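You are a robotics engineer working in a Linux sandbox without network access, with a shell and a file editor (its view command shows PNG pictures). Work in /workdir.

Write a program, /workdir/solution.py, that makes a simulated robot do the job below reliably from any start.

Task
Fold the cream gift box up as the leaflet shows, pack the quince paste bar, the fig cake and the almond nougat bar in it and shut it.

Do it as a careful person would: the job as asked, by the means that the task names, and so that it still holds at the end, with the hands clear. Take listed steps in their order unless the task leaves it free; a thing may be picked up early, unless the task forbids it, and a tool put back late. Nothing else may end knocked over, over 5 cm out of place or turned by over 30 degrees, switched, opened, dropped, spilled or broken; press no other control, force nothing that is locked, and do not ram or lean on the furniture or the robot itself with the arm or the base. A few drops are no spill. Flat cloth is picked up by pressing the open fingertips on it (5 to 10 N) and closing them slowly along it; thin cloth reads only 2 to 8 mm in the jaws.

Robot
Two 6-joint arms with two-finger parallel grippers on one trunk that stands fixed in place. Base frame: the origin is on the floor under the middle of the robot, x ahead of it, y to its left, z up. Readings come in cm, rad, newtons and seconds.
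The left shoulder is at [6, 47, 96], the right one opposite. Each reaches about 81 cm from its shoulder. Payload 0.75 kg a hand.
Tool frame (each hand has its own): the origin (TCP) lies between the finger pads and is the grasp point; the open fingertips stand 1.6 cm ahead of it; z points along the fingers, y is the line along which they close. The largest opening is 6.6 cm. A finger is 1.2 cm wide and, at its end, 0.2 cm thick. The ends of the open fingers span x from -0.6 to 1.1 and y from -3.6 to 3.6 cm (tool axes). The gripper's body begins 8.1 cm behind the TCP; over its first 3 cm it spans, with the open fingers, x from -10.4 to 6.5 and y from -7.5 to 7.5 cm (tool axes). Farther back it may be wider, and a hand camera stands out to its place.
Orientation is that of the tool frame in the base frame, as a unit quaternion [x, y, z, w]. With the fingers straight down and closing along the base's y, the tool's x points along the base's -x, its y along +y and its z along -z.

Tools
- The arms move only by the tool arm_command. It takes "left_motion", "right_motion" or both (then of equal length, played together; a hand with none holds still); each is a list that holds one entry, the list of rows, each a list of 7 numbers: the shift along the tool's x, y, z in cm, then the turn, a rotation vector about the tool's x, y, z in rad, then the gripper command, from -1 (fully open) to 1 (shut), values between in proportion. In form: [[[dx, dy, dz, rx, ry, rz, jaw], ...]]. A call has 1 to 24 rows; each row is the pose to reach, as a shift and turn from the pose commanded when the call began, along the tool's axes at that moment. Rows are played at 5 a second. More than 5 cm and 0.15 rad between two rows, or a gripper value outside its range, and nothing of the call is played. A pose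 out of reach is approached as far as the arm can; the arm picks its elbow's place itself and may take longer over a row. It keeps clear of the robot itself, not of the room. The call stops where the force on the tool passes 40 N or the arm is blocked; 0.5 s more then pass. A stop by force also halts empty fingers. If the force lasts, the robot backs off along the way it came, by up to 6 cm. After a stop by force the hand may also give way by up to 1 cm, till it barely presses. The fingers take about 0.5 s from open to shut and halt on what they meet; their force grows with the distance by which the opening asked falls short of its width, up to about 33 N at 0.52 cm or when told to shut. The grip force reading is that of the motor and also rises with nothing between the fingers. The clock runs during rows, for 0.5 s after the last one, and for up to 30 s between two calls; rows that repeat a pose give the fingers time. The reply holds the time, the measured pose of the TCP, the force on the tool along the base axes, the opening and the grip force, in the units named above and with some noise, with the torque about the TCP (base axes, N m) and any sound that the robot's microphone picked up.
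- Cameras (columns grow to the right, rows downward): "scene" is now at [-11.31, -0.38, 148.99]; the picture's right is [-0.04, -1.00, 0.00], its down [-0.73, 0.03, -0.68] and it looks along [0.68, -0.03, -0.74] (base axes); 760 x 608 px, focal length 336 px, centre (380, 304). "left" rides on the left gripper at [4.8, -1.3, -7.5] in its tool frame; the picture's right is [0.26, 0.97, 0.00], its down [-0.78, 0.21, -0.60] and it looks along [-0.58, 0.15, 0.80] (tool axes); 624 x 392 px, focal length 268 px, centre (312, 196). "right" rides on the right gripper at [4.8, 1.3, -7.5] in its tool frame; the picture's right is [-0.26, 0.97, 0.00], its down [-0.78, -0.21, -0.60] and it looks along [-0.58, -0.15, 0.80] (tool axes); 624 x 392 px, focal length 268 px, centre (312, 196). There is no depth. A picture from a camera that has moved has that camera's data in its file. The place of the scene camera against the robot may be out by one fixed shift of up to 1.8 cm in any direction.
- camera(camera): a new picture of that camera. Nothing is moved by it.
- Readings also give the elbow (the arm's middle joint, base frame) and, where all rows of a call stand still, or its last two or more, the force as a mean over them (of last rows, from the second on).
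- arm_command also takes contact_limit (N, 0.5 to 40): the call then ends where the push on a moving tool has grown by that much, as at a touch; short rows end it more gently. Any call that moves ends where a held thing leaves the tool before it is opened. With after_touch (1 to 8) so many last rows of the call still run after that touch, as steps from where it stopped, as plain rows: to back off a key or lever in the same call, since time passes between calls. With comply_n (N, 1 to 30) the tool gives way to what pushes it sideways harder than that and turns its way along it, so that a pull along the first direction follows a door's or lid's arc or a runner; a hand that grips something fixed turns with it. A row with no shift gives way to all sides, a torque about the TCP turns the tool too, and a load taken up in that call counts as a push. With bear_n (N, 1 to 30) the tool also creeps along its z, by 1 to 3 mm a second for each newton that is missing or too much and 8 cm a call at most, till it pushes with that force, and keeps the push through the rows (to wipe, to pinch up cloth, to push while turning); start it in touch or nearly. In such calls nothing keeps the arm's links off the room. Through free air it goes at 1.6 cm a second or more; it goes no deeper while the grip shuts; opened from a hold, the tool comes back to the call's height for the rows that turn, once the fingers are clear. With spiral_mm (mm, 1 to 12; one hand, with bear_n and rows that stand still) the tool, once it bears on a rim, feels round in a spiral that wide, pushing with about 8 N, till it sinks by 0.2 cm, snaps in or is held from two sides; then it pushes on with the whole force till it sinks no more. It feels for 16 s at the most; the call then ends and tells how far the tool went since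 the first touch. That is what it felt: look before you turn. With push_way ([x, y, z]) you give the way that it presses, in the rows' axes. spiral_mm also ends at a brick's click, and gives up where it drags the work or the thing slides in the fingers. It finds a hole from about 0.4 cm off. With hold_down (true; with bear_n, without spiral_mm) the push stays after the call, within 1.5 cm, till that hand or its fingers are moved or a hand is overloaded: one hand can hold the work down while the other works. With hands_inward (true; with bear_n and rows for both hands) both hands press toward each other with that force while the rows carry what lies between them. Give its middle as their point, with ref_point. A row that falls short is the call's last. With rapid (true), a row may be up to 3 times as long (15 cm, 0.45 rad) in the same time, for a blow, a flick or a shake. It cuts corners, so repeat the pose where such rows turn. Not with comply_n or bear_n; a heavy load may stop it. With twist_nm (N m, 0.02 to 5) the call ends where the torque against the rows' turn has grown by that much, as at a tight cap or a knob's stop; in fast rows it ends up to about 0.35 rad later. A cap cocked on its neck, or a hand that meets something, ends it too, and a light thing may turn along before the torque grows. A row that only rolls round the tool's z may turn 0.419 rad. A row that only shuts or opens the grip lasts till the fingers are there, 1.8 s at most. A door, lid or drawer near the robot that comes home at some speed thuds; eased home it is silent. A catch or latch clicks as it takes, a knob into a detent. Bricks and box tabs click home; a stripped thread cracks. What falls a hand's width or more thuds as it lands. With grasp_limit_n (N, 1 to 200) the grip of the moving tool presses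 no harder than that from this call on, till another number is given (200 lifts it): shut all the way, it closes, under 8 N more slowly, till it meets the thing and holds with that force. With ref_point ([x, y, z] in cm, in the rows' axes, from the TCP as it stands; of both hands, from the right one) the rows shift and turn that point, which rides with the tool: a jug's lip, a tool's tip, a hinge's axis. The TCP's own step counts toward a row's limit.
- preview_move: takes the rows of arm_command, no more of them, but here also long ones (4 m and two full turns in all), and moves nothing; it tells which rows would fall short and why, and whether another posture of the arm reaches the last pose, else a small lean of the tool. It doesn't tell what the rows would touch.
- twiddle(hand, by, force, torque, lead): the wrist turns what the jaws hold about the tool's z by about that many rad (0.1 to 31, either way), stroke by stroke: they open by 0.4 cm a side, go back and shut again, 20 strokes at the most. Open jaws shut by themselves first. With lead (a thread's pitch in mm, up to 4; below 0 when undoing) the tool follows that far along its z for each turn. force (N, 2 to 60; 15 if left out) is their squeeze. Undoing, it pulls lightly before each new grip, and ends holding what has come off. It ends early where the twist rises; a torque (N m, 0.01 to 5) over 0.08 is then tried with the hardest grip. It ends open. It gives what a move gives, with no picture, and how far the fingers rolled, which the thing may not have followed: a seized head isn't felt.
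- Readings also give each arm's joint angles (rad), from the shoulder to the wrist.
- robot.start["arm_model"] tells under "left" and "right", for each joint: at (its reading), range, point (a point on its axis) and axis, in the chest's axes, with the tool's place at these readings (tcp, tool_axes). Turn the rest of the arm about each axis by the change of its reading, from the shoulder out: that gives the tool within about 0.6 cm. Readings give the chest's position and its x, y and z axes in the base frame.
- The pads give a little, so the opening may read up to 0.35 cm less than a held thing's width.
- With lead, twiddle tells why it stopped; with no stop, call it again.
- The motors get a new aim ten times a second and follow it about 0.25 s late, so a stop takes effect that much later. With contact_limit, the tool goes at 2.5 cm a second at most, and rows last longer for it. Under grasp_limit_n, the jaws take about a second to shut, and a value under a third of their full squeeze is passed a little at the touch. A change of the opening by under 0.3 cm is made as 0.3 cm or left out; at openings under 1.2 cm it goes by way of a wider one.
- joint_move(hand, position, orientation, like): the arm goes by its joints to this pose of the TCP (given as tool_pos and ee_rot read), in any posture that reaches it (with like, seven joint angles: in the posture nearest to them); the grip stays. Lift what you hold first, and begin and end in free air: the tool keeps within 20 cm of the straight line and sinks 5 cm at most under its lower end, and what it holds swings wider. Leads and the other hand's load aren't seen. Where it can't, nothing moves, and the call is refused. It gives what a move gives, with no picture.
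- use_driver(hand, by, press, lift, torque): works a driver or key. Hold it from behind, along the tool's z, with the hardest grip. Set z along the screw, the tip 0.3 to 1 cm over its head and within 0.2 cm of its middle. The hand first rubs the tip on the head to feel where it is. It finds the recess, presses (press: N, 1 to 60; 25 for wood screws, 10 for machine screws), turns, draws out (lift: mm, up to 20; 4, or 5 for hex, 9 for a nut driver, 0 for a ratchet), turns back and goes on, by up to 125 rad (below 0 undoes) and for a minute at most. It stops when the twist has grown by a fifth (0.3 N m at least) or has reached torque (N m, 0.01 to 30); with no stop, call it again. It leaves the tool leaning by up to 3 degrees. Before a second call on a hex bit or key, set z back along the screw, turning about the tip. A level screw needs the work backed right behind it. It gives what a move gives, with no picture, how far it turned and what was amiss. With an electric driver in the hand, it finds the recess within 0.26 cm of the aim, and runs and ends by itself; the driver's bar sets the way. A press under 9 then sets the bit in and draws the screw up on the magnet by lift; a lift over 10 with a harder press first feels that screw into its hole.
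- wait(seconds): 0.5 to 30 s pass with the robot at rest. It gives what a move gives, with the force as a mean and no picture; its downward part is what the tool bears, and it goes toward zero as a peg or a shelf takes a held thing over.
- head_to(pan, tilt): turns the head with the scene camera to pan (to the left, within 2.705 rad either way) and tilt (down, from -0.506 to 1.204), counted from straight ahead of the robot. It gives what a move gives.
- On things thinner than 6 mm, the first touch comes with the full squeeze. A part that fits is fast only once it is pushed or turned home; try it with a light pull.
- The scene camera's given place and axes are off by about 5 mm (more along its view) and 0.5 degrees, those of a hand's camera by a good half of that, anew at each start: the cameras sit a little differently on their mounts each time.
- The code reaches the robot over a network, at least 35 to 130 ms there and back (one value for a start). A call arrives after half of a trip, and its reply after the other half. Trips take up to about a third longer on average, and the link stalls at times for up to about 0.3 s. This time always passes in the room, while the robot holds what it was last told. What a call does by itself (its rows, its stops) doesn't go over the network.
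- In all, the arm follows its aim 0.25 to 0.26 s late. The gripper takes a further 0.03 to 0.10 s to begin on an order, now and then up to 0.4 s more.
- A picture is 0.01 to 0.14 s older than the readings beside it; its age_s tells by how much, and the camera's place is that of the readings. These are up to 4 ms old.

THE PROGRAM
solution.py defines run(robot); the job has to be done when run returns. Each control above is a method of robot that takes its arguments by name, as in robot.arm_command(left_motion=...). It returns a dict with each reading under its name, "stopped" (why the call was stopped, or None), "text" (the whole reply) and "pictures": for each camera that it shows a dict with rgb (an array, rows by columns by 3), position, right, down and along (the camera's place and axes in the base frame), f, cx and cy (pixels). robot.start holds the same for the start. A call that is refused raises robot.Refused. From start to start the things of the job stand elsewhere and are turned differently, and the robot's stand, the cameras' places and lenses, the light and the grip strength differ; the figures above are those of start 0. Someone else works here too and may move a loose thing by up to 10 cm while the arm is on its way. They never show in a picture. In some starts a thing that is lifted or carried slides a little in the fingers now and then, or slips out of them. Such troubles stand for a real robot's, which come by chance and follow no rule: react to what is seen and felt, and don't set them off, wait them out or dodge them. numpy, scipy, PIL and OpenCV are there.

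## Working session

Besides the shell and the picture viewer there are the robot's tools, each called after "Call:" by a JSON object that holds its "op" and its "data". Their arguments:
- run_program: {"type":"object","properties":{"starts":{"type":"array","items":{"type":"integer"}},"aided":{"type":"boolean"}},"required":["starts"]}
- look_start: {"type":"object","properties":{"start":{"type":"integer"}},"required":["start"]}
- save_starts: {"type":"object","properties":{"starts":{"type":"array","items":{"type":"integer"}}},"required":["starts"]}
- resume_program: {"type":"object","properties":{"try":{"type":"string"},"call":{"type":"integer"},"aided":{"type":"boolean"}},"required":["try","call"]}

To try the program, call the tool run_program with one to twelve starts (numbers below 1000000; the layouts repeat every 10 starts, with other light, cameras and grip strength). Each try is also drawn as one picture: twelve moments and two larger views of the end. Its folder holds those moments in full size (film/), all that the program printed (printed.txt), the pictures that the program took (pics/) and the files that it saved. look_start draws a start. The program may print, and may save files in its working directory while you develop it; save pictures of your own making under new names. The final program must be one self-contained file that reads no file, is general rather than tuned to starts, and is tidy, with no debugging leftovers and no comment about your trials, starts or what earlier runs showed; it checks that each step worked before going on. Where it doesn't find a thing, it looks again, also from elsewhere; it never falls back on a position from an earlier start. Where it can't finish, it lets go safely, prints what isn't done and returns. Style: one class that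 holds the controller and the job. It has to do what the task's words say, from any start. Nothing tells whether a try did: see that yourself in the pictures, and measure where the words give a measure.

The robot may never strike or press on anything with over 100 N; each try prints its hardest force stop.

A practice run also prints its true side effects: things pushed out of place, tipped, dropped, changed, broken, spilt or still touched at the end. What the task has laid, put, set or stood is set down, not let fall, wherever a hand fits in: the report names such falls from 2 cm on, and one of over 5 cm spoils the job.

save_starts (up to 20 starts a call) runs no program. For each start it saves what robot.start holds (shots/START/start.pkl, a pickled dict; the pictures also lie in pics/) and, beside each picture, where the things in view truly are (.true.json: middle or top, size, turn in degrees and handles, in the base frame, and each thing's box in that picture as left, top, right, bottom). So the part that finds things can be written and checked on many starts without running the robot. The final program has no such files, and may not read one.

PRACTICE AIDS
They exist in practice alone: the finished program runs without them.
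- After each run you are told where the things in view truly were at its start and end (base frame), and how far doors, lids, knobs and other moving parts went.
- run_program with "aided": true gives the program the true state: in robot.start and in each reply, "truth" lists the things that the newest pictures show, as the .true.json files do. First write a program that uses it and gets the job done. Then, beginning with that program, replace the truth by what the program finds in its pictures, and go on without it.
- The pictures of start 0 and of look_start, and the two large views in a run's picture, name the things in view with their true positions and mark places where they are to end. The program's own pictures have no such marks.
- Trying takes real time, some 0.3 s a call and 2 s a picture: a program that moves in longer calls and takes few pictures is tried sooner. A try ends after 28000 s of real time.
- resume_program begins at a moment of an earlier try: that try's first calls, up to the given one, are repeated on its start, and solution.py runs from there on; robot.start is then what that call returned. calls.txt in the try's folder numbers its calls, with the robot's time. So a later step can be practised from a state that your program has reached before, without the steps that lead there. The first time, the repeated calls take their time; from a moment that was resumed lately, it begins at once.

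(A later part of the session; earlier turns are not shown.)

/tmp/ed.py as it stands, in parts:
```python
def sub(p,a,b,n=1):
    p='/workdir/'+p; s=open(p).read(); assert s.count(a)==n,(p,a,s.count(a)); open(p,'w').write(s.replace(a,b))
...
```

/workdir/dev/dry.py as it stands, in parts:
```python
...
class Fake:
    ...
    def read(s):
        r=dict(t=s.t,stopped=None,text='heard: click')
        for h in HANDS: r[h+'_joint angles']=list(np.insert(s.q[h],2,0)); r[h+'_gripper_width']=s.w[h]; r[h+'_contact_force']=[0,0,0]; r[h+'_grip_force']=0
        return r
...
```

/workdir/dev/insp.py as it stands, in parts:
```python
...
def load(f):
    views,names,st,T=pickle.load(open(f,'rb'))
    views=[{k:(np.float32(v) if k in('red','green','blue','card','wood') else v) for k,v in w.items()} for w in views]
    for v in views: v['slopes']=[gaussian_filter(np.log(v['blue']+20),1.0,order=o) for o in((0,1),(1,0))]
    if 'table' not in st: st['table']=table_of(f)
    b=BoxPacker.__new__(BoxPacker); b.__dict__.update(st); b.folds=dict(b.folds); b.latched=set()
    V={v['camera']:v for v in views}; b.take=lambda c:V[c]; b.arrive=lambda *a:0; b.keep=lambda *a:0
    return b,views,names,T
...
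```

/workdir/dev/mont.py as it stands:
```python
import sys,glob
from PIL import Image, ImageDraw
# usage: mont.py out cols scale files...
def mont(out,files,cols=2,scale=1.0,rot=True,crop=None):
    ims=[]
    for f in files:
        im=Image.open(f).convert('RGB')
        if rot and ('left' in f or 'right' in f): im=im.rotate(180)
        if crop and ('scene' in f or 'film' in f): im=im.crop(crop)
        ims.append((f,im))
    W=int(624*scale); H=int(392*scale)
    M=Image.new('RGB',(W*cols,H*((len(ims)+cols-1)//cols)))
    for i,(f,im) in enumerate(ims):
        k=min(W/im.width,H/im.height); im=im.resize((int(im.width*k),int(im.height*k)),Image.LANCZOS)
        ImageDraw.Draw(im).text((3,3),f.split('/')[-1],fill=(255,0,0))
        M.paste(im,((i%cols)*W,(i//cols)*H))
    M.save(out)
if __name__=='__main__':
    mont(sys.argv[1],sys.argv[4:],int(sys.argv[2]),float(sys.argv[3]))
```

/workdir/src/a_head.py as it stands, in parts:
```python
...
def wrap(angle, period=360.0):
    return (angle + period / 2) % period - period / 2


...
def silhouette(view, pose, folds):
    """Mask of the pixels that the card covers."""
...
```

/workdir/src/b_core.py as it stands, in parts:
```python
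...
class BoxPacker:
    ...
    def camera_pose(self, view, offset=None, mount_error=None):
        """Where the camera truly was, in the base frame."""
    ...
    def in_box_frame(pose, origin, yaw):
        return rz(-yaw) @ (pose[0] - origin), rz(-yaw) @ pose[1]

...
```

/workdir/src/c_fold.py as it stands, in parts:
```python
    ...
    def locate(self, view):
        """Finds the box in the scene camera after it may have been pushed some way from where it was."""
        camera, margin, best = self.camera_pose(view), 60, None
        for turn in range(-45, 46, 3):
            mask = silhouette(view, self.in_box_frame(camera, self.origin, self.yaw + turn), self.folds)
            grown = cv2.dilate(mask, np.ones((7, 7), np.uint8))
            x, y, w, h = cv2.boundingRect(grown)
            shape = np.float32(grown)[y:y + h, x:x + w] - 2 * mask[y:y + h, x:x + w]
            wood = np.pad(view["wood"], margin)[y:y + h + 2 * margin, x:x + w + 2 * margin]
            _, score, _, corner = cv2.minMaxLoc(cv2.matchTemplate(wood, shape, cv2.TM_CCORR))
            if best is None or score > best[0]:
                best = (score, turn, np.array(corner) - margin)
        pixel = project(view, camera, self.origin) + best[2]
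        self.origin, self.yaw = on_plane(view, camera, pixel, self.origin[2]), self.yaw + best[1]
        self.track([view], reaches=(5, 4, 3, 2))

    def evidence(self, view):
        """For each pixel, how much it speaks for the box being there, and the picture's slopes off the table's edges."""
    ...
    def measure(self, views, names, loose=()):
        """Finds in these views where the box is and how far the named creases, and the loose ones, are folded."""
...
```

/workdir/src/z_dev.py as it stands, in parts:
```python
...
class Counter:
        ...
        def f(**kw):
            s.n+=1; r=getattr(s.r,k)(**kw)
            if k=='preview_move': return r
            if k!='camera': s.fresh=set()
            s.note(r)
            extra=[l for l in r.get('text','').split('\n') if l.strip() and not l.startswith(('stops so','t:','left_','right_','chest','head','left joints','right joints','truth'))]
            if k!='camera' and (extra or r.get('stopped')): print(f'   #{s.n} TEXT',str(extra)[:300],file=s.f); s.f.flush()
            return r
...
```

```bash
cd /workdir && cat src/d_pack.py src/z_dev.py; cat dev/shut5.py; cat runs/113_start70/log.txt; ls runs/113_start70/pics
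```

```text
    # ----------------------------------------------------------------------------------- packets

    def see_packet(self, name, view, around=(42.0, 0.0), span=58.0):
        """The packet's x, y and yaw, or None."""
        pose, top = self.camera_pose(view), self.origin[2] + PACKET[2]
        limits = (0.0 if view["camera"] in HANDS else self.near - 3, self.far)
        score, place = match_packet(view, pose, name, np.array([*around[:2], top]), span, 0.5, range(0, 180, 15), *limits)
        if score > 0.8:
            score, place = match_packet(view, pose, name, np.array([*place[:2], top]), 1.0, 0.1,
                                        place[2] + np.arange(-15, 16, 1.5), *limits)
        return place if score > 1.0 else None

    def find_packets(self, names):
        """Finds these packets on the table with the scene camera; for one that is hidden, the hands go and look as well."""
        found = {}
        for spot in (None, (27, -42), (38, -22), (48, -36), (24, -26)):
            if spot:
                self.fly({hand: (*self.room_pose(hand, (*spot, 25), -165, 80), OPEN) for hand in HANDS})
            for camera in ("scene", *HANDS) if spot else ("scene",):
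                view = self.take(camera)
                places = {name: self.see_packet(name, view) for name in names if name not in found}
                found.update({name: place for name, place in places.items() if place is not None})
                if len(found) == len(names):
                    return found
        raise RuntimeError(" and ".join(f"the {name}" for name in names if name not in found) + " cannot be found")

    def look_into_box(self):
        """The u of each packet whose wrapper shows in the opening of the box."""
        self.park()
        view = self.take("scene")
        self.locate(view)
        u, v = np.mgrid[-9:9:0.2, -5:5:0.2]
        seen = colours(view, self.box_camera(view), np.dstack([u, v, 0 * u + 5.3]))
        return {name: u[mask].mean() for name in WRAPPERS if (mask := has_hue(name, *seen)).mean() > 0.012}

    def clear_of_leaflet(self, tip, axes):
        x, y, _ = (tip + (HAND_CORNERS - TIP) @ axes.T).T
        return not ((x > self.far - 1.5) & (abs(y) < 30)).any()

    def can_take(self, hand, way):
        """Whether the arm can come down to the first of these (tip, axes), pass through them all and rise from the last."""
        q = easy_postures(hand, way, 10.0)
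        return q is not None and all(self.clear_of_leaflet(*pose) for pose in way) and self.can_follow(hand, q)

    def plan_carry(self, hand, place, target, holds, onward=()):
        """Waypoints from the packet's place to the target, with the first of these holds that the arm can keep.

        The arm must also be able to go on from over the target to the points in onward.
        """
        least = wrap(target[2] - place[2], 180)
        for hold, turn in itertools.product(holds, (least, least - np.copysign(180, least))):
            start, end = (np.array([*point[:2], self.origin[2] + grasp_height(hold)]) for point in (place, target))
            way = [(start + part * (end - start) + 2.5 * UP, rz(target[2] - (1 - part) * turn) @ hold)
                   for part in np.linspace(0, 1, 6)]
            way = [(start, way[0][1]), *way, (end, way[-1][1])]
            if self.can_take(hand, way[:-1] + [(point, way[-1][1]) for point in onward or [end]]):
                return way
        return None

    def rake(self, hand, name, place):
        """Draws a packet that no grip can reach some way toward the middle of the hand's room, with both fingertips behind it."""
        wanted = np.degrees(np.arctan2(-36 * HANDS[hand] - place[1], 42 - place[0]))
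        quarter = round((wanted - place[2]) / 90)
        heading = place[2] + 90 * quarter
        forth = rz(heading) @ [1, 0, 0]
        behind = np.array([*place[:2], self.origin[2] + 1.0]) - PACKET[quarter % 2] / 2 * forth
        for elevation, roll in itertools.product((70, 60, 50, 85, 100, 115, 130), (0, 180)):
            axes = lean(heading, elevation, roll)
            first, last = behind - 2.8 * forth, behind + 5.0 * forth
            if self.can_take(hand, [(first, axes), (last, axes)]):
                self.fly({hand: (first + 9.5 * UP, axes, 3.0)})
                self.touch(hand, (first + 2 * UP,), step=2.0, settle=True)
                self.touch(hand, (first,), (last,), (last - 1.5 * forth,), step=0.8)
                self.move(hand, (last - 1.5 * forth + 9.5 * UP,), step=2.0)
                return
        raise RuntimeError(f"the {name} is out of reach")

    def pick(self, hand, name, place, axes):
        """Looks at the packet from close by and takes it gently by its long sides; False if it is not there."""
        def over(height):
            return np.array([*place[:2], self.origin[2] + height])

        self.fly({hand: (over(10.5), axes, OPEN)})
        for _ in range(4):
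            self.move(hand, (over(5), axes, OPEN), step=2.0, settle=True)
            seen = self.see_packet(name, self.take(hand), place, 7.0)
            if seen is None or abs(wrap(seen[2] - place[2], 180)) > 12:
                break
            axes, shift, place = rz(wrap(seen[2] - place[2], 180)) @ axes, np.hypot(*(seen - place)[:2]), seen
            if shift < 1.2:
                if (self.move(hand, (over(3), axes), (over(grasp_height(axes)),), step=1.0, settle=True)
                        and self.move(hand, (None, None, 0.0), hold=7, grasp_limit_n=3.5)
                        and abs(self.width(hand) - PACKET[1]) < 0.7):
                    return True
                break
        self.move(hand, (None, None, OPEN), (self.sent(hand) + 9 * UP,), grasp_limit_n=200)
        return False

    def carry(self, hand, name, place, way, over_box=()):
        """Takes a packet from its place along the way, and on over the box if that is still there, and sets it down.

        Returns False if it did not get there.
        """
        if not self.pick(hand, name, place, way[0][1]):
            return False
        lifted = self.sent(hand) + way[1][0] - way[0][0]
        held = self.move(hand, (lifted,), *way[2:-1], step=2.0, settle=True) and self.width(hand) > PACKET[1] - 0.6
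        if held and over_box and self.in_place():
            way = over_box
            held = self.move(hand, *way[:-1], step=2.0, settle=True) and self.width(hand) > PACKET[1] - 0.6
        held = (held and self.move(hand, (np.minimum(way[-2][0], way[-1][0] + 1.5 * UP),), step=1.0, settle=True)
                and self.move(hand, way[-1], step=0.5, hold=1))
        self.move(hand, (None, None, max(self.width(hand), PACKET[1]) + 0.6), hold=2)
        self.move(hand, (self.sent(hand) + 9 * UP,), step=2.0)
        self.move(hand, (None, None, OPEN), grasp_limit_n=200)
        return held

    def lay_aside(self, name, places, failures):
        """Carries a packet to a free spot at the side; after failures it tries other holds.

        The box is first slid away from a packet that lies too near it to be taken.
        """
        holds = [rz(flip) @ rx(tilt) @ ry(slant) @ FINGERS_DOWN
                 for tilt in (0, 7, -7) for slant in (0, 15, -15, 30, -30) for flip in (0, 180)]
        place = places[name]
        hand = "left" if place[1] > (self.origin[1] if self.latched else 0.0) else "right"
        if self.latched and abs(place[1] - self.origin[1]) < 20:
            self.slide_box(OTHER[hand], place[1] + 23 * HANDS[hand])
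            self.park()
        spots = [np.array([x, -46 * HANDS[hand], -50 * HANDS[hand]]) for x in range(34, 57)]
        spot = min(spots, key=lambda spot: abs(spot[0] - place[0]) + 100 * sum(
            max(0, 11 - np.hypot(*(spot - places[other])[:2])) for other in places if other != name))
        way = self.plan_carry(hand, place, spot, holds[2 * failures:] + holds[:2 * failures])
        try:
            if way and failures % 3 < 2:
                return self.carry(hand, name, place, way)
            self.rake(hand, name, place)
        except RuntimeError as trouble:
            print(f"laying the {name} aside: {trouble}")
            self.back_off()
        return failures % 3 < 2 and not way

    def clear_room(self, names):
        """Lays these packets out of the way of the hands and of the blank, turned so that they can be carried into the box."""
        failures = dict.fromkeys(names, 0)
        for _ in range(12):
            places = self.find_packets(names)
            astray = [name for name, (x, y, yaw) in places.items()
                      if not (42 < abs(y) < 52 and 31 < x < 59 and abs(wrap(yaw - np.copysign(50, y), 180)) < 20)]
            if not astray:
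                return places
            failures[astray[0]] += not self.lay_aside(astray[0], places, failures[astray[0]])
            self.park()
        raise RuntimeError("the packets could not be laid out of the way")

    def pack(self):
        """Lays the packets side by side in the box; the box is slid toward a hand that cannot reach the free place."""
        slack = 3.0
        for _ in range(9):
            packed = self.look_into_box()
            if len(packed) == len(WRAPPERS):
                return
            places = self.clear_room([name for name in WRAPPERS if name not in packed])
            self.recentre(slack)
            name = max(places, key=lambda name: places[name][1])
            hand = "left" if places[name][1] > 0 else "right"
            slot = max(SLOTS, key=lambda u: min([3.0] + [abs(u - other) for other in packed.values()]))
            hold = rz(-90) @ lean(-90, 75, 180)
            beside, inside = (self.at([u, v, grasp_height(hold)]) for u, v in ((HANDS[hand] * 23.0, 0.0), (slot, 0.35)))
            onward = [beside + 9.2 * UP, inside + 9.2 * UP, inside + CARD * UP]
            way = self.plan_carry(hand, places[name], np.array([*beside[:2], self.yaw + 90]), [hold], onward)
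            if way:
                self.carry(hand, name, places[name], way, [(point,) for point in onward])
                self.withdraw(hand, (16, -3, 2))
            else:
                self.slide_box(OTHER[hand], -5.0 * HANDS[hand])
                slack = 8.0
        raise RuntimeError("the packets could not all be packed")


import os, pickle, base64, time, traceback
np.set_printoptions(precision=2,suppress=True,linewidth=200)
def short(n): return n.replace('right ','R').replace('left ','L').replace('front ear','fe').replace('back ear','be')
class Counter:
    def __init__(s,r,n): s.r=r; s.n=n; s.start=r.start; s.Refused=r.Refused; s.T={}; s.seen=[]; s.fresh=set(); s.f=open('log.txt','w'); s.note(r.start)
    def note(s,r):
        if r.get('truth') and r.get('pictures'):
            s.seen=[]
            for t in r['truth']:
                n=t['name'].replace('cream gift box ','').replace('cream gift box','box').replace(' wall','').replace('lid wing','wing').replace(' flap',''); s.T[n]=t; s.seen.append(n); s.fresh.add(n)
    def __getattr__(s,k):
        def f(**kw):
            s.n+=1; r=getattr(s.r,k)(**kw)
            if k=='preview_move': return r
            if k!='camera': s.fresh=set()
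            s.note(r)
            extra=[l for l in r.get('text','').split('\n') if l.strip() and not l.startswith(('stops so','t:','left_','right_','chest','head','left joints','right joints','truth'))]
            if k!='camera' and (extra or r.get('stopped')): print(f'   #{s.n} TEXT',str(extra)[:300],file=s.f); s.f.flush()
            return r
        return f
class Dev(BoxPacker):
    def log(s,*a): print(f"#{s.robot.n} {s.reading['t']:.0f}s",*a,file=s.robot.f); s.robot.f.flush()
    def mark(s,name):
        name=name.replace('the ','').replace(' ','_')
        while os.path.exists(f'state_{name}.pkl') and not getattr(s,'dry',0): name+='+'
        st={k:v for k,v in s.__dict__.items() if k not in('robot','reading','dry','VERB','note') and not callable(v)}
        pickle.dump((s.robot.n,st),open(f'state_{name}.pkl','wb')); s.log('MARK',name)
    def truth(s,tag='',cam='scene',take=True):
        if take: s.take(cam)
        T=s.robot.T
        if 'box' in T:
            b=T['box']; s.log('TRUE',tag,b['centre'],b['yaw'],b['tilt'],{n:round(T[n]['now']) for n in s.robot.seen if 'now' in T[n] and abs(T[n]['now'])>1.5})
    def note(s,tag,*names,cams=('scene',)):
        for c in cams: s.robot.camera(camera=c)
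        T=s.robot.T
        def derive():
            b=T.get('box',{})
            for w,sg in (('front',-1),('back',1)):
                if w in s.robot.fresh or not b or b['centre']==0: continue
                es=[]
                for h in HANDS:
                    n=f'{h} {w} ear'
                    if n in s.robot.fresh:
                        v=sg*(rz(-b['yaw'])@(np.array(T[n]['centre'])-b['centre']))[1]-5.75; bb=2.75*sind(T[n]['now'])
                        es.append(np.degrees(np.arccos(np.clip(v/np.hypot(2.68,bb),-1,1))-np.arctan2(bb,2.68)))
                if es: T[w]={'now':np.mean(es)+0.0,'derived':1}; s.robot.fresh.add(w)
        for c in HANDS:
            if any(n not in s.robot.fresh for n in names): derive()
            if any(n not in s.robot.fresh for n in names): s.robot.camera(camera=c)
        derive(); b=T.get('box',{})
        s.log('  ',tag,' '.join(short(n)+':'+(('~' if 'derived' in T[n] else '')+str(round(T[n]['now'])) if n in s.robot.fresh else '?') for n in names),'box',b.get('centre'),b.get('yaw'),*(['tilt',b['tilt']] if b.get('tilt') else []),'F',np.int32(rz(-s.yaw)@s.reading['left_contact_force']),np.int32(rz(-s.yaw)@s.reading['right_contact_force']))
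    def keep(s,views,names):
        if getattr(s,'dry',0): return
        st={k:s.__dict__[k] for k in('origin','yaw','folds','offset','mount_error','far','table')}
        pickle.dump(([{k:(np.uint8(v.clip(0,255)) if k in('red','green','blue','card','wood') else v) for k,v in w.items() if k!='slopes'} for w in views],names,st,{n:s.robot.T[n] for n in s.robot.fresh}),open(f'insp_{s.robot.n}.pkl','wb'))
    def inspect(s,*names): r=super().inspect(*names); s.report('INSPECT',names+('front','back')); return r
    def achieve(s,goal,step,check,*a):
        done=s.__dict__.setdefault('done',[])
        if goal in done: return
        def chk():
            ok=check()
            if ok: done.append(goal)
            s.mark(goal+('' if ok else ' failed')); return ok
        super().achieve(goal,step,chk,*a)
    def report(s,tag,free):
        T=s.robot.T; b=T.get('box')
        if b and b['centre']!=0: s.log('  ',tag,'at',s.origin[:2].round(1),'err',s.origin[:2]-b['centre'][:2],round(s.yaw-b['yaw'],1),' '.join(f"{short(k)}:{s.folds.get(k,0):.0f}/{round(T[k]['now']) if k in s.robot.fresh else '?'}" for k in s.folds if k in free or k in s.robot.fresh and abs(T[k]['now']-s.folds[k])>7))
    VERB=False; DATA=[]
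    def play(s,paths,**k):
        ok=super().play(paths,**k)
        for h in paths: s.DATA.append((h,s.aim[h].copy(),s.joints(h),s.reading[h+'_contact_force'],s.reading.get(h+'_torque'),s.push[h]))
        return ok
    def work(s,h,*a,**k):
        super().work(h,*a,**k)
        if s.VERB:
            t,R=s.where(h); g,G=forward(h,s.goal[h]); B=rz(-s.yaw)
            s.log('      w goal',B@(g-s.origin),'err',B@(t-g),'rot',np.round(B@np.degrees(to_rotvec(R@G.T)),1),'push',np.round(B@s.push[h]),'F',np.round(B@s.reading[h+'_contact_force']),'holder err',B@(s.where(OTHER[h])[0]-forward(OTHER[h],s.goal[OTHER[h]])[0]),np.round(B@s.reading[OTHER[h]+'_contact_force']))
    def see_packet(s,name,view,*a):
        p=super().see_packet(name,view,*a); t=s.robot.T.get(name)
        if p is None: s.log('   see',name[:3],view['camera'],'None',t and t['centre'])
        elif t and a: s.log('   see',name[:3],view['camera'],'err',p[:2]-t['centre'][:2],round(wrap(p[2]-t['yaw'],180),1))
        return p
    def pick(s,hand,name,*a):
        ok=super().pick(hand,name,*a); s.log('pick',name[:3],ok,'width',s.width(hand),'grip',s.reading.get(hand+'_grip_force')); return ok
    def in_place(s):
        ok=super().in_place()
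        if not ok: s.truth('MOVED bare %.2f'%s.bare,take=False)
        elif s.bare>0.06: s.log('   confirm bare %.2f'%s.bare)
        return ok
    def look_into_box(s):
        r=super().look_into_box(); s.log('   in box',{k[:3]:round(v,1) for k,v in r.items()}); return r
    def carry(s,hand,name,place,way,*a):
        ok=super().carry(hand,name,place,way,*a); s.robot.camera(camera='scene'); t=s.robot.T.get(name,{}); s.log('carry',name[:3],ok,place,'->',way[-1][0][:2],'tilt %.0f slant %.0f lift %.1f'%(*np.degrees(np.arcsin(way[0][1][2,[1,0]])),(way[1][0]-way[0][0])[2]),'true',t.get('centre'),t.get('yaw'),t.get('tilt')); return ok
    def tipbox(s,h): return rz(-s.yaw)@(s.where(h)[0]-s.origin)
    def calibrate(s):
        t=time.process_time(); fit=super().calibrate()
        s.log('CAL n',{c:sum(x['camera']==c for x in s.sightings) for c in s.mount_error},'chi %.2f max %.1f'%(np.sqrt(np.mean(fit.fun[30:]**2)),abs(fit.fun).max()),'box',s.origin,round(s.yaw,1),'cpu %.1f'%(time.process_time()-t))
        s.truth('cal',take=False)
    def drag(s,points,middle,turn):
        s.log('DRAG from',s.origin[:2],round(s.yaw),'turn %.0f'%turn,'to',middle[:2],{h:p[:2].tolist() for h,p in points.items()},'far',s.far); super().drag(points,middle,turn)
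def run(robot):
    n,st=pickle.loads(base64.b64decode(STATE)) if STATE else (0,{})
    b=Dev(Counter(robot,n)); b.__dict__.update(st); b.VERB=False
    b.__dict__.setdefault('latched',set())
    if b.table is not None: b.near=b.table[...,0].min()
    import builtins; globals()['print']=lambda *a,**k: builtins.print(*a,**k) if k else b.log('PRINT',*a)
    try: script(b)
    except Exception: b.log('FAILED',traceback.format_exc()[-700:])
def script(b):
    b.__dict__.update(PATCH)
    for st in b.steps()[-3:]: b.achieve(*st)
    b.note('END','lid','tuck','left wing','right wing')
PATCH={'tuck_rest':48.0,'wing_set':True}
#575 916s    pinched 0.21 lid:6 tuck:48 box [38.2, 1.1, 74.1] -87.0 F [0 0 1] [ 5 -4  3]
#578 919s    held lid:1 tuck:52 box [38.2, 1.1, 74.2] -87.0 F [0 0 1] [ 0  2 16]
#594 943s    136 lid:2 Lwing:157 box [37.9, 1.0, 74.2] -85.0 F [-4 -6  2] [ 4 -2 18]
#597 949s    half 1.20 lag 1.39 1.88 lid:32 tuck:65 Lwing:158 Rwing:78 box [37.5, 1.0, 74.2] -88.0 F [0 3 1] [-2  6 14]
   #598 TEXT ['stopped in row 8 (left hand): the held thing left the tool; the commanded pose is now the measured one']
#599 952s    right out lid:27 Lwing:161 Rwing:78 tuck:59 box [37.0, 1.0, 74.2] -86.0 F [1 1 0] [ 0  0 -1]
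#600 955s PRINT shutting the lid: the lid is caught on the box
#609 971s    INSPECT at [10.3 19.8] err [-26.22  17.27] -8.2 front:88/? back:88/? lid:15/? tuck:9/59 Rwing:94/78
#609 971s MARK shutting_lid_failed
   #612 TEXT ["left hand out of reach, approached as far as the arm can: row 10 (row 10: the arm would meet the robot's body; short by 2.7 cm and 0.105 rad)"]
#616 983s    INSPECT at [19.9 27.3] err [-16.61  24.78] -8.3 front:88/? back:88/? lid:57/15 tuck:9/59 Rwing:94/78
#616 983s PRINT shutting the lid: the right arm is too short
   #620 TEXT ["left hand out of reach, approached as far as the arm can: row 1 (row 1: the arm would meet the robot's body; short by 0.1 cm and 0.052 rad)"]
#624 996s    INSPECT at [19.9 22.6] err [-16.57  20.09] -8.2 front:88/? back:88/? lid:60/15 tuck:6/59 Rwing:94/78
#624 996s MARK shutting_lid_failed+
   #626 TEXT ["left hand out of reach, approached as far as the arm can: row 2 (row 2: the arm would meet the robot's body; short by 0.1 cm and 0.105 rad)"]
#630 1002s    INSPECT at [19.9 23.9] err [-16.55  21.41] -8.5 front:88/? back:88/? lid:60/15 tuck:6/59 Rwing:94/78
   #631 TEXT ["right hand out of reach, approached as far as the arm can: row 18 (row 18: the arm would meet the robot's body; short by 0.8 cm and 0.017 rad)", 'stopped in row 19 (right hand): the force on the tool passed its limit at 40 N (the readings are from after the stop); the commanded pose is now the mea
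#631 1007s PRINT shutting the lid: an arm was stopped on its way
   #635 TEXT ["left hand out of reach, approached as far as the arm can: row 1 (row 1: the arm would meet the robot's body; short by 0.1 cm and 0.087 rad)"]
#639 1021s    INSPECT at [20.  22.6] err [-16.55  20.14] -8.4 front:88/? back:88/? lid:60/15 tuck:0/59 Rwing:94/78
#639 1021s MARK shutting_lid_failed++
   #641 TEXT ["left hand out of reach, approached as far as the arm can: row 2 (row 2: the arm would meet the robot's body; short by 0.1 cm and 0.07 rad)"]
#645 1028s    INSPECT at [19.9 23.9] err [-16.56  21.39] -8.3 front:88/? back:88/? lid:57/15 tuck:0/59 Rwing:94/78
   #646 TEXT ["right hand out of reach, approached as far as the arm can: row 17 (row 17: the arm would meet the robot's body; short by 0.3 cm and 0.0 rad)"]
#646 1032s PRINT shutting the lid: an arm was stopped on its way
   #650 TEXT ["left hand out of reach, approached as far as the arm can: row 1 (row 1: the arm would meet the robot's body; short by 0.1 cm and 0.07 rad)"]
#654 1047s    INSPECT at [19.9 22.9] err [-16.57  20.42] -8.3 front:88/? back:88/? lid:57/15 tuck:0/59 Rwing:94/78
#654 1047s MARK shutting_lid_failed+++
#654 1047s FAILED Traceback (most recent call last):
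  File "solution.py", line 1791, in run
    try: script(b)
         ~~~~~~^^^
  File "solution.py", line 1797, in script
    for st in b.steps()[-3:]: b.achieve(*st)
                              ~~~~~~~~~^^^^^
  File "solution.py", line 1748, in achieve
    super().achieve(goal,step,chk,*a)
    ~~~~~~~~~~~~~~~^^^^^^^^^^^^^^^^^^
  File "solution.py", line 1647, in achieve
    raise RuntimeError(f"{goal} did not work")
RuntimeError: shutting the lid did not work

623_right.json
623_right.png
628_scene.json
628_scene.png
631_scene.json
631_scene.png
634_scene.json
634_scene.png
650_scene.json
650_scene.png
653_scene.json
653_scene.png
655_scene.json
655_scene.png
663_scene.json
663_scene.png
664_left.json
664_left.png
665_right.json
665_right.png
670_scene.json
670_scene.png
671_left.json
671_left.png
672_right.json
672_right.png
678_scene.json
678_scene.png
679_left.json
679_left.png
680_right.json
680_right.png
684_scene.json
684_scene.png
685_left.json
685_left.png
686_right.json
686_right.png
693_scene.json
693_scene.png
694_left.json
694_left.png
695_right.json
695_right.png
699_scene.json
699_scene.png
700_left.json
700_left.png
701_right.json
701_right.png
708_scene.json
708_scene.png
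709_left.json
709_left.png
710_right.json
710_right.png
```

```bash
cd /workdir && python3 dev/mont.py v/a.png 3 0.8 runs/113_start70/pics/663_scene.png runs/113_start70/pics/664_left.png runs/113_start70/pics/665_right.png; cat dev/mk.py dev/final.py dev/d.sh; ls dev
```

```text
# usage: mk.py script.py [run state]
import sys,glob,base64,pickle
parts=sorted(glob.glob('/workdir/src/[a-z]_*.py')); st=''
if len(sys.argv)>2:
    d=glob.glob('/workdir/runs/'+sys.argv[2]+'*')[0]; raw=open(f'{d}/state_{sys.argv[3]}.pkl','rb').read(); st=base64.b64encode(raw).decode(); print(d.split('/')[-1],'call',pickle.loads(raw)[0])
src=''.join(open(p).read() for p in parts)+f'\nSTATE={st!r}\n'+open(sys.argv[1]).read()
compile(src,'solution.py','exec'); open('/workdir/solution.py','w').write(src)
# builds the final solution.py from src/ without the development hooks
import glob,re,ast
src=''.join(open(p).read() for p in sorted(glob.glob('/workdir/src/[a-y]_*.py')))
out=[]
for l in src.split('\n'):
    if re.match(r'\s*self\.(note|mark|keep|report)\(',l) or re.match(r'\s*self\.bare =',l): continue
    if re.match(r'\s*names = \[f"\{hand\} \{part\}"',l): continue
    out.append(l)
s='\n'.join(out).rstrip()+'\n\n\ndef run(robot):\n    BoxPacker(robot).do_job()\n'
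s=s.replace('"""\n\n        def ','"""\n        def ')
compile(s,'solution.py','exec'); open('/workdir/solution.py','w').write(s)
# dry run summary: worst clearance per function
python3 dev/dry.py 2>&1 | python3 -c "
import sys,re,collections
W=collections.OrderedDict()
for l in sys.stdin:
    if not l.startswith('#'): print(l.rstrip()[:200]); continue
    p=l.split(); fn=p[1].replace('<lambda>/','')
    for t in p[3:]:
        pass
    for m in re.finditer(r'(\S+\|[a-zA-Z. 0-9]+):(\S+?)@',' '.join(p[3:])):
        k,v=m.group(1),m.group(2); d=W.setdefault(fn,{})
        try: v=float(v); d[k]=min(v,d.get(k,9))
        except ValueError: d[k]=v
for f,d in W.items(): print(f,' '.join(f'{k}:{v}' for k,v in d.items())[:220])
"; grep -E "PRINT|FAILED" /tmp/dry/log.txt
base.py
base2.py
d.sh
dat.py
dragsim.py
dragsim2.py
dry.py
e1.py
e2.py
e3.py
e4.py
e4b.py
e5.py
e6.py
e7.py
e8.py
ears.py
edge.py
end.py
final.py
fing.pkl
fold.py
full.py
geo.py
geo2.py
hand.py
i2.py
insp.py
l2.sh
last.sh
left.py
lint.py
logs.sh
mk.py
mont.py
off.py
ov.py
p1.py
p2.py
p3.py
pk.py
pk2.py
pk3.py
pk4.py
pk5.py
pk70.py
plan72.py
rest.py
s1.py
s10.py
s11.py
s12.py
s13.py
s14.py
s15.py
s16.py
s17.py
s18.py
s19.py
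s2.py
s20.py
s21.py
s22.py
s23.py
s24.py
s25.py
s26.py
s27.py
s3.py
s4.py
s5.py
s6.py
s7.py
s8.py
s9.py
sc.py
scan.py
scan2.py
shut.py
shut2.py
shut3.py
shut4.py
shut5.py
side.py
stiff.py
t1.py
t10.py
t11.py
t12.py
t13.py
t14.py
t2.py
t3.py
t4.py
t5.py
t6.py
t7.py
t8.py
t9.py
tips.py
tr.py
vis0.py
w1.py
w2.py
w3.py
z.py
```

View /workdir/v/a.png

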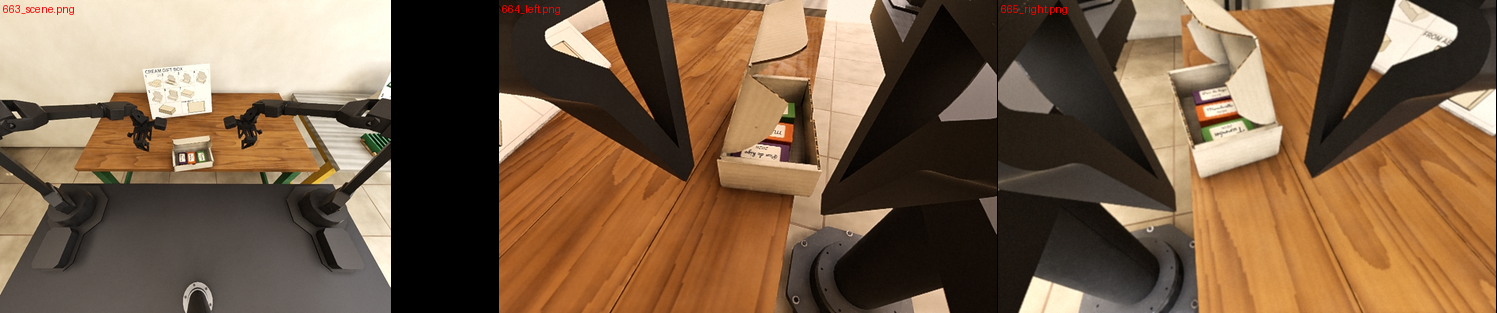

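```bash
cd /workdir && cat dev/insp.py; cat dev/i2.py; cat dev/base.py | head -30; ls runs/*/insp_*.pkl | wc -l
```

```text
# usage: insp.py file.pkl [redo]  -> draws the three views with the fitted outline
import sys,glob,pickle,os
src=''.join(open(p).read() for p in sorted(glob.glob('/workdir/src/[a-y]_*.py'))); exec(src)
np.set_printoptions(precision=2,suppress=True,linewidth=200)
def table_of(f):
    start=f.split('/')[-2].split('_')[1]
    for s in [os.path.dirname(f)]+sorted(glob.glob(f'/workdir/runs/*_{start}'))[::-1]:
        for p in glob.glob(s+'/state_*.pkl'):
            st=pickle.load(open(p,'rb'))[1]
            if 'table' in st: return st['table']
def load(f):
    views,names,st,T=pickle.load(open(f,'rb'))
    views=[{k:(np.float32(v) if k in('red','green','blue','card','wood') else v) for k,v in w.items()} for w in views]
    for v in views: v['slopes']=[gaussian_filter(np.log(v['blue']+20),1.0,order=o) for o in((0,1),(1,0))]
    if 'table' not in st: st['table']=table_of(f)
    b=BoxPacker.__new__(BoxPacker); b.__dict__.update(st); b.folds=dict(b.folds); b.latched=set()
    V={v['camera']:v for v in views}; b.take=lambda c:V[c]; b.arrive=lambda *a:0; b.keep=lambda *a:0
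    return b,views,names,T
def draw(b,views):
    ims=[]
    for v in views:
        im=np.uint8(np.dstack([v['blue'],v['green'],v['red']])); m=silhouette(v,b.box_camera(v),b.folds)
        cs,_=cv2.findContours(m,cv2.RETR_LIST,cv2.CHAIN_APPROX_NONE); im=im.copy(); cv2.drawContours(im,cs,-1,(255,0,0),1)
        if v['camera']=='scene': im=cv2.resize(im[130:376,240:520],None,fx=392/246,fy=392/246)[:392]
        else: im=im[:,80:544]
        ims.append(im)
    return np.hstack(ims)
if __name__=='__main__':
    rows=[]
    for f in sys.argv[1:]:
        b,views,names,T=load(f); import time; t=time.process_time(); b.inspect(*names); B=T.get('box',{}); print(f[5:],' '.join(f"{n}:{b.folds[n]:.0f}/{T.get(n,{}).get('now','?')}" for n in names),B.get('centre') and (b.origin[:2]-B['centre'][:2],round(b.yaw-B['yaw'],1)),'%.1fs'%(time.process_time()-t)); rows.append(draw(b,views))
    cv2.imwrite('/workdir/v/b.png',np.vstack(rows[:4]))
import sys; sys.argv=sys.argv[:1]+sys.argv[1:]
exec(open('/workdir/dev/insp.py').read().split("if __name__")[0])
b,views,names,T=load(sys.argv[1]); name=sys.argv[2]
print(b.table[:,0].round().tolist(), b.origin, b.folds)
b.locate(views[0]); poses=[b.box_camera(v) for v in views]; signs=[b.evidence(v) for v in views]
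for f in range(0,121,6):
    folds={**b.folds,name:f}
    print(f,[int((silhouette(v,p,folds)*s).sum()) for v,p,(s,sl) in zip(views,poses,signs)],[round(edge_support(v,sl,p,folds,name),1) for v,p,(s,sl) in zip(views,poses,signs)])
import numpy as np, time, json, pickle
from scipy.spatial.transform import Rotation as Rot
import cv2
np.set_printoptions(precision=2,suppress=True,linewidth=200)
def unit(v):
    v=np.asarray(v,float); return v/np.linalg.norm(v)
def frame(z,y):
    z=unit(z); y=np.asarray(y,float); y=unit(y-z*(y@z)); return np.column_stack([np.cross(y,z),y,z])
def rot(axis,deg): return Rot.from_rotvec(unit(axis)*np.radians(deg)).as_matrix()
def Rz(a): return rot([0,0,1],a)
def Ry(a): return rot([0,1,0],a)
def Rx(a): return rot([1,0,0],a)
DOWN=frame([0,0,-1],[0,1,0])
SIDE={'left':1,'right':-1}
def ik(hand,p,R):
    """joint angles q1,q2,q4,q5,q6,q7 (wrist bent the usual way), wrist distance"""
    p=np.array(p,float); R=np.array(R,float)
    if hand=='left':
        M=np.diag([1,-1,1.]); p=M@p; R=M@R@M
    w=p-20.0*R[:,2]-np.array([6,-47,96.0])
    q1=np.arctan2(w[1],w[0]); r=np.hypot(w[0],w[1]); d=np.hypot(r,w[2]); a=np.hypot(6,30); b=30.0
    c=np.clip((d*d-a*a-b*b)/(2*a*b),-1,1); e=np.arccos(c); off=np.arctan2(6,30)
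    q4=e+off
    q2=np.arctan2(r,w[2])-np.arctan2(b*np.sin(e),a+b*np.cos(e))-off
    F=Rz(np.degrees(q1))@Ry(np.degrees(q2+q4)-90)
    L=F.T@R; z=L[:,2]
    q6=np.arccos(np.clip(z[0],-1,1)); q5=np.arctan2(z[1],-z[2])
    G=(Rx(np.degrees(q5))@Ry(np.degrees(q6))).T@L[:,1]
    q7=np.arctan2(G[2],G[1])
    return np.array([q1,q2,q4,q5,q6,q7]),d
892
```

```bash
cd /workdir && cat > dev/i3.py <<'E'
import sys
exec(open('/workdir/dev/insp.py').read().split("if __name__")[0])
b,views,names,T=load(sys.argv[1])
print(b.table[:,0].round().tolist(), b.origin, b.yaw, {k:round(v) for k,v in b.folds.items()}, T['box'])
view=views[0]
for lid in (0,15,30,45,90):
  b.folds['lid']=lid
  camera=b.camera_pose(view); mask=silhouette(view,b.in_box_frame(camera,np.array([*T['box']['centre'][:2],b.origin[2]]),T['box']['yaw']),b.folds)
  grown=cv2.dilate(mask,np.ones((7,7),np.uint8))
  print(lid,mask.sum(),(grown-mask).sum(),'ring wood',((grown-mask)*view['wood']).sum(),'wood in',(mask*view['wood']).sum(),'card in',(mask*view['card']).sum(),'card ring',((grown-mask)*view['card']).sum())
im=np.uint8(np.dstack([view['blue'],view['green'],view['red']]))
m=np.uint8(np.dstack([view['card']*255,view['card']*255,view['wood']*255]))
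cv2.imwrite('/workdir/v/b.png',cv2.resize(np.hstack([im[200:400,250:500],m[200:400,250:500]]),None,fx=3,fy=3,interpolation=0))
E
python3 dev/i3.py runs/113_start70/insp_609.pkl
```

```text
[[94.0, 47.0], [29.0, 47.0], [29.0, -31.0], [30.0, -41.0], [31.0, -47.0], [94.0, -47.0]] [38.36  1.04 73.96] -87.0 {'front': 88, 'right front ear': 89, 'back': 88, 'lid': 0, 'left back ear': 89, 'right back ear': 89, 'left front ear': 89, 'left outer': 90, 'right outer': 90, 'left top': 92, 'left inner': 87, 'right top': 92, 'right inner': 87, 'tuck': 48, 'right wing': 94, 'left wing': 94} {'name': 'cream gift box', 'centre': [36.5, 2.5, 74.2], 'size': [20.6, 11.5, 0.3], 'yaw': -81.0, 'tilt': 0, 'foot_top_z': [74.0, 74.3]}
0 5618 1041 ring wood 896.0 wood in 1201.0 card in 3650.0 card ring 101.0
15 5003 986 ring wood 864.0 wood in 563.0 card in 3661.0 card ring 90.0
30 4227 910 ring wood 554.0 wood in 376.0 card in 3095.0 card ring 324.0
45 3596 846 ring wood 492.0 wood in 358.0 card in 2528.0 card ring 299.0
90 3830 864 ring wood 386.0 wood in 544.0 card in 2557.0 card ring 414.0
```

View /workdir/v/b.png

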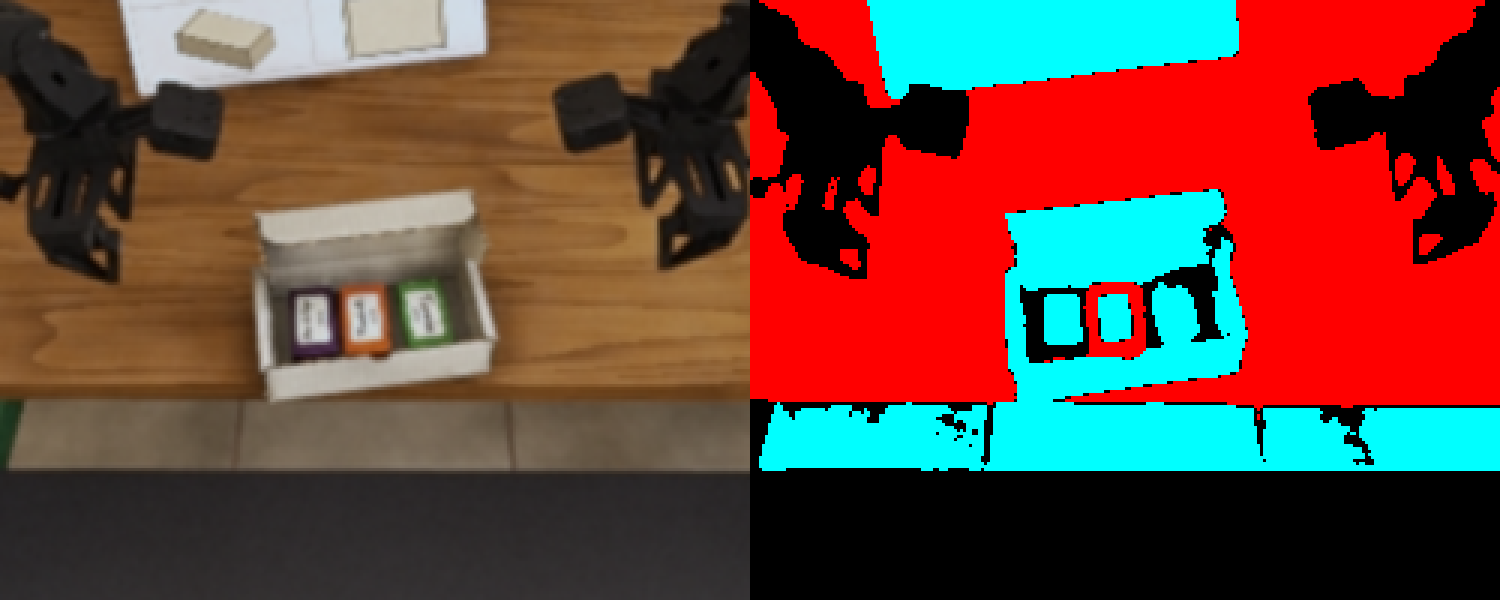

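```bash
cd /workdir && nproc && cp -r src /tmp/src_113 && cat > dev/reg.py <<'E'
# usage: reg.py srcdir out.pkl
import sys,glob,pickle,os
os.environ['OMP_NUM_THREADS']='1'
code=open('/workdir/dev/insp.py').read().split("if __name__")[0].replace('/workdir/src',sys.argv[1])
exec(code); cv2.setNumThreads(1)
def one(f):
    try:
        b,views,names,T=load(f)
        if b.table is None or not T.get('box') or T['box']['centre']==0: return f,None
        if np.hypot(*(b.origin[:2]-T['box']['centre'][:2]))>14: return f,None
        b.near=b.table[...,0].min()
        latched=b.folds.get('left top',0)>80 or b.folds.get('right top',0)>80
        b.measure(views,names,("lid",) if latched else ("front","back","lid"))
        return f,(b.origin[:2]-T['box']['centre'][:2],wrap(b.yaw-T['box']['yaw']),{n:(b.folds[n],T.get(n,{}).get('now')) for n in names})
    except Exception as e: return f,repr(e)
import multiprocessing as mp
fs=sorted(glob.glob('/workdir/runs/*/insp_*.pkl'),key=lambda f:(int(f.split('/')[-2].split('_')[0]),f))
fs=[f for f in fs if int(f.split('/')[-2].split('_')[0])>=int(sys.argv[3])]
print(len(fs))
with mp.Pool(int(os.popen('nproc').read())) as p: R=dict(p.map(one,fs,4))
pickle.dump(R,open(sys.argv[2],'wb'))
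E
python3 - <<'E'
import glob,collections
c=collections.Counter(int(f.split('/')[-2].split('_')[0]) for f in glob.glob('/workdir/runs/*/insp_*.pkl')); print(sorted(c.items()))
E
python3 - <<'E'
exec(open('/tmp/ed.py').read())
sub('src/c_fold.py','''        camera, margin, best = self.camera_pose(view), 60, None
''','''        camera, margin, best = self.camera_pose(view), 60, None
        signs = np.pad(np.float32(self.evidence(view)[0]), margin)
''')
sub('src/c_fold.py','''            shape = np.float32(grown)[y:y + h, x:x + w] - 2 * mask[y:y + h, x:x + w]
            wood = np.pad(view["wood"], margin)[y:y + h + 2 * margin, x:x + w + 2 * margin]
            _, score, _, corner = cv2.minMaxLoc(cv2.matchTemplate(wood, shape, cv2.TM_CCORR))
''','''            shape = (2 * np.float32(mask) - grown)[y:y + h, x:x + w]
            scores = cv2.matchTemplate(signs[y:y + h + 2 * margin, x:x + w + 2 * margin], shape, cv2.TM_CCORR)
            _, score, _, corner = cv2.minMaxLoc(scores)
''')
E
time python3 dev/insp.py runs/113_start70/insp_609.pkl
```

```text
2
[(58, 15), (60, 6), (61, 6), (63, 1), (64, 6), (65, 1), (66, 1), (67, 1), (68, 83), (70, 6), (71, 1), (72, 1), (73, 2), (74, 70), (75, 76), (76, 80), (77, 1), (78, 1), (79, 2), (80, 2), (81, 92), (82, 8), (83, 138), (84, 130), (89, 4), (90, 1), (91, 1), (93, 3), (94, 3), (95, 1), (96, 1), (97, 1), (98, 2), (99, 2), (101, 75), (103, 4), (104, 1), (105, 3), (106, 1), (107, 3), (108, 2), (109, 2), (111, 42), (112, 3), (113, 7)]
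113_start70/insp_609.pkl lid:14/? tuck:58/58.9 (array([0.16, 0.  ]), np.float64(0.9)) 2.6s
real	0m2.995s
user	0m3.065s
sys	0m0.084s
```

```bash
cd /workdir && (time timeout 570 python3 dev/reg.py /workdir/src /tmp/reg_new.pkl 84) 2>&1 | tail -5
```

```text
292

real	7m19.755s
user	7m4.682s
sys	0m5.811s
```

```bash
cd /workdir && python3 - <<'E'
import pickle,numpy as np
R=pickle.load(open('/tmp/reg_new.pkl','rb'))
ok={f:r for f,r in R.items() if isinstance(r,tuple)}
print(len(R),len(ok),[ (f[-30:],r) for f,r in R.items() if isinstance(r,str)][:5])
e=np.array([np.hypot(*r[0]) for r in ok.values()]); y=np.array([abs(r[1]) for r in ok.values()])
print(np.percentile(e,[50,90,99,100]),np.percentile(y,[50,90,99,100]))
for f,r in ok.items():
    bad=[(n,round(a),b) for n,(a,b) in r[2].items() if b is not None and abs(a-b)>12]
    if np.hypot(*r[0])>0.7 or abs(r[1])>2.5 or bad: print(f[14:],r[0].round(2),round(r[1],1),bad)
E
```

```text
292 277 []
[0.3714188  0.67766774 0.87678079 7.09220478] [0.34459272 0.90136128 1.20874914 1.30138069]
084_start32/insp_428.pkl [ 0.37 -0.76] -0.7 []
084_start32/insp_498.pkl [ 0.36 -0.7 ] 0.5 []
084_start32/insp_590.pkl [-0.   -0.76] 0.1 []
084_start37/insp_146.pkl [-0.57 -0.46] -0.4 []
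084_start37/insp_317.pkl [-0.51 -0.58] -0.3 []
084_start37/insp_586.pkl [-0.74 -0.27] -0.3 []
089_start37/insp_573.pkl [-0.44 -0.71] -0.3 []
089_start37/insp_603.pkl [-0.75 -0.37] -0.1 []
090_start37/insp_615.pkl [-0.81 -0.38] -0.5 []
091_start37/insp_614.pkl [-0.81 -0.42] -0.1 []
093_start37/insp_558.pkl [-0.63 -0.51] -0.8 []
095_start37/insp_572.pkl [-0.43 -0.57] -0.2 []
096_start37/insp_599.pkl [-0.83 -0.27] -0.4 []
099_start37/insp_649.pkl [-0.73 -0.23] -0.7 []
108_start23/insp_225.pkl [ 0.7  -0.18] -0.8 []
111_start70/insp_537.pkl [0.45 0.05] 0.6 [('tuck', 68, 47.0)]
111_start70/insp_624.pkl [6.87 1.75] 0.7 [('lid', 61, 14.7), ('tuck', 0, 69.3)]
111_start72/insp_125.pkl [ 0.41 -0.64] -0.3 []
111_start72/insp_141.pkl [ 0.3  -0.64] -0.5 []
111_start72/insp_260.pkl [ 0.34 -0.64] -0.1 []
111_start72/insp_286.pkl [ 0.33 -0.71] 0.2 []
111_start72/insp_312.pkl [ 0.26 -0.67] -0.2 []
111_start72/insp_521.pkl [ 0.41 -0.69] -0.1 []
```

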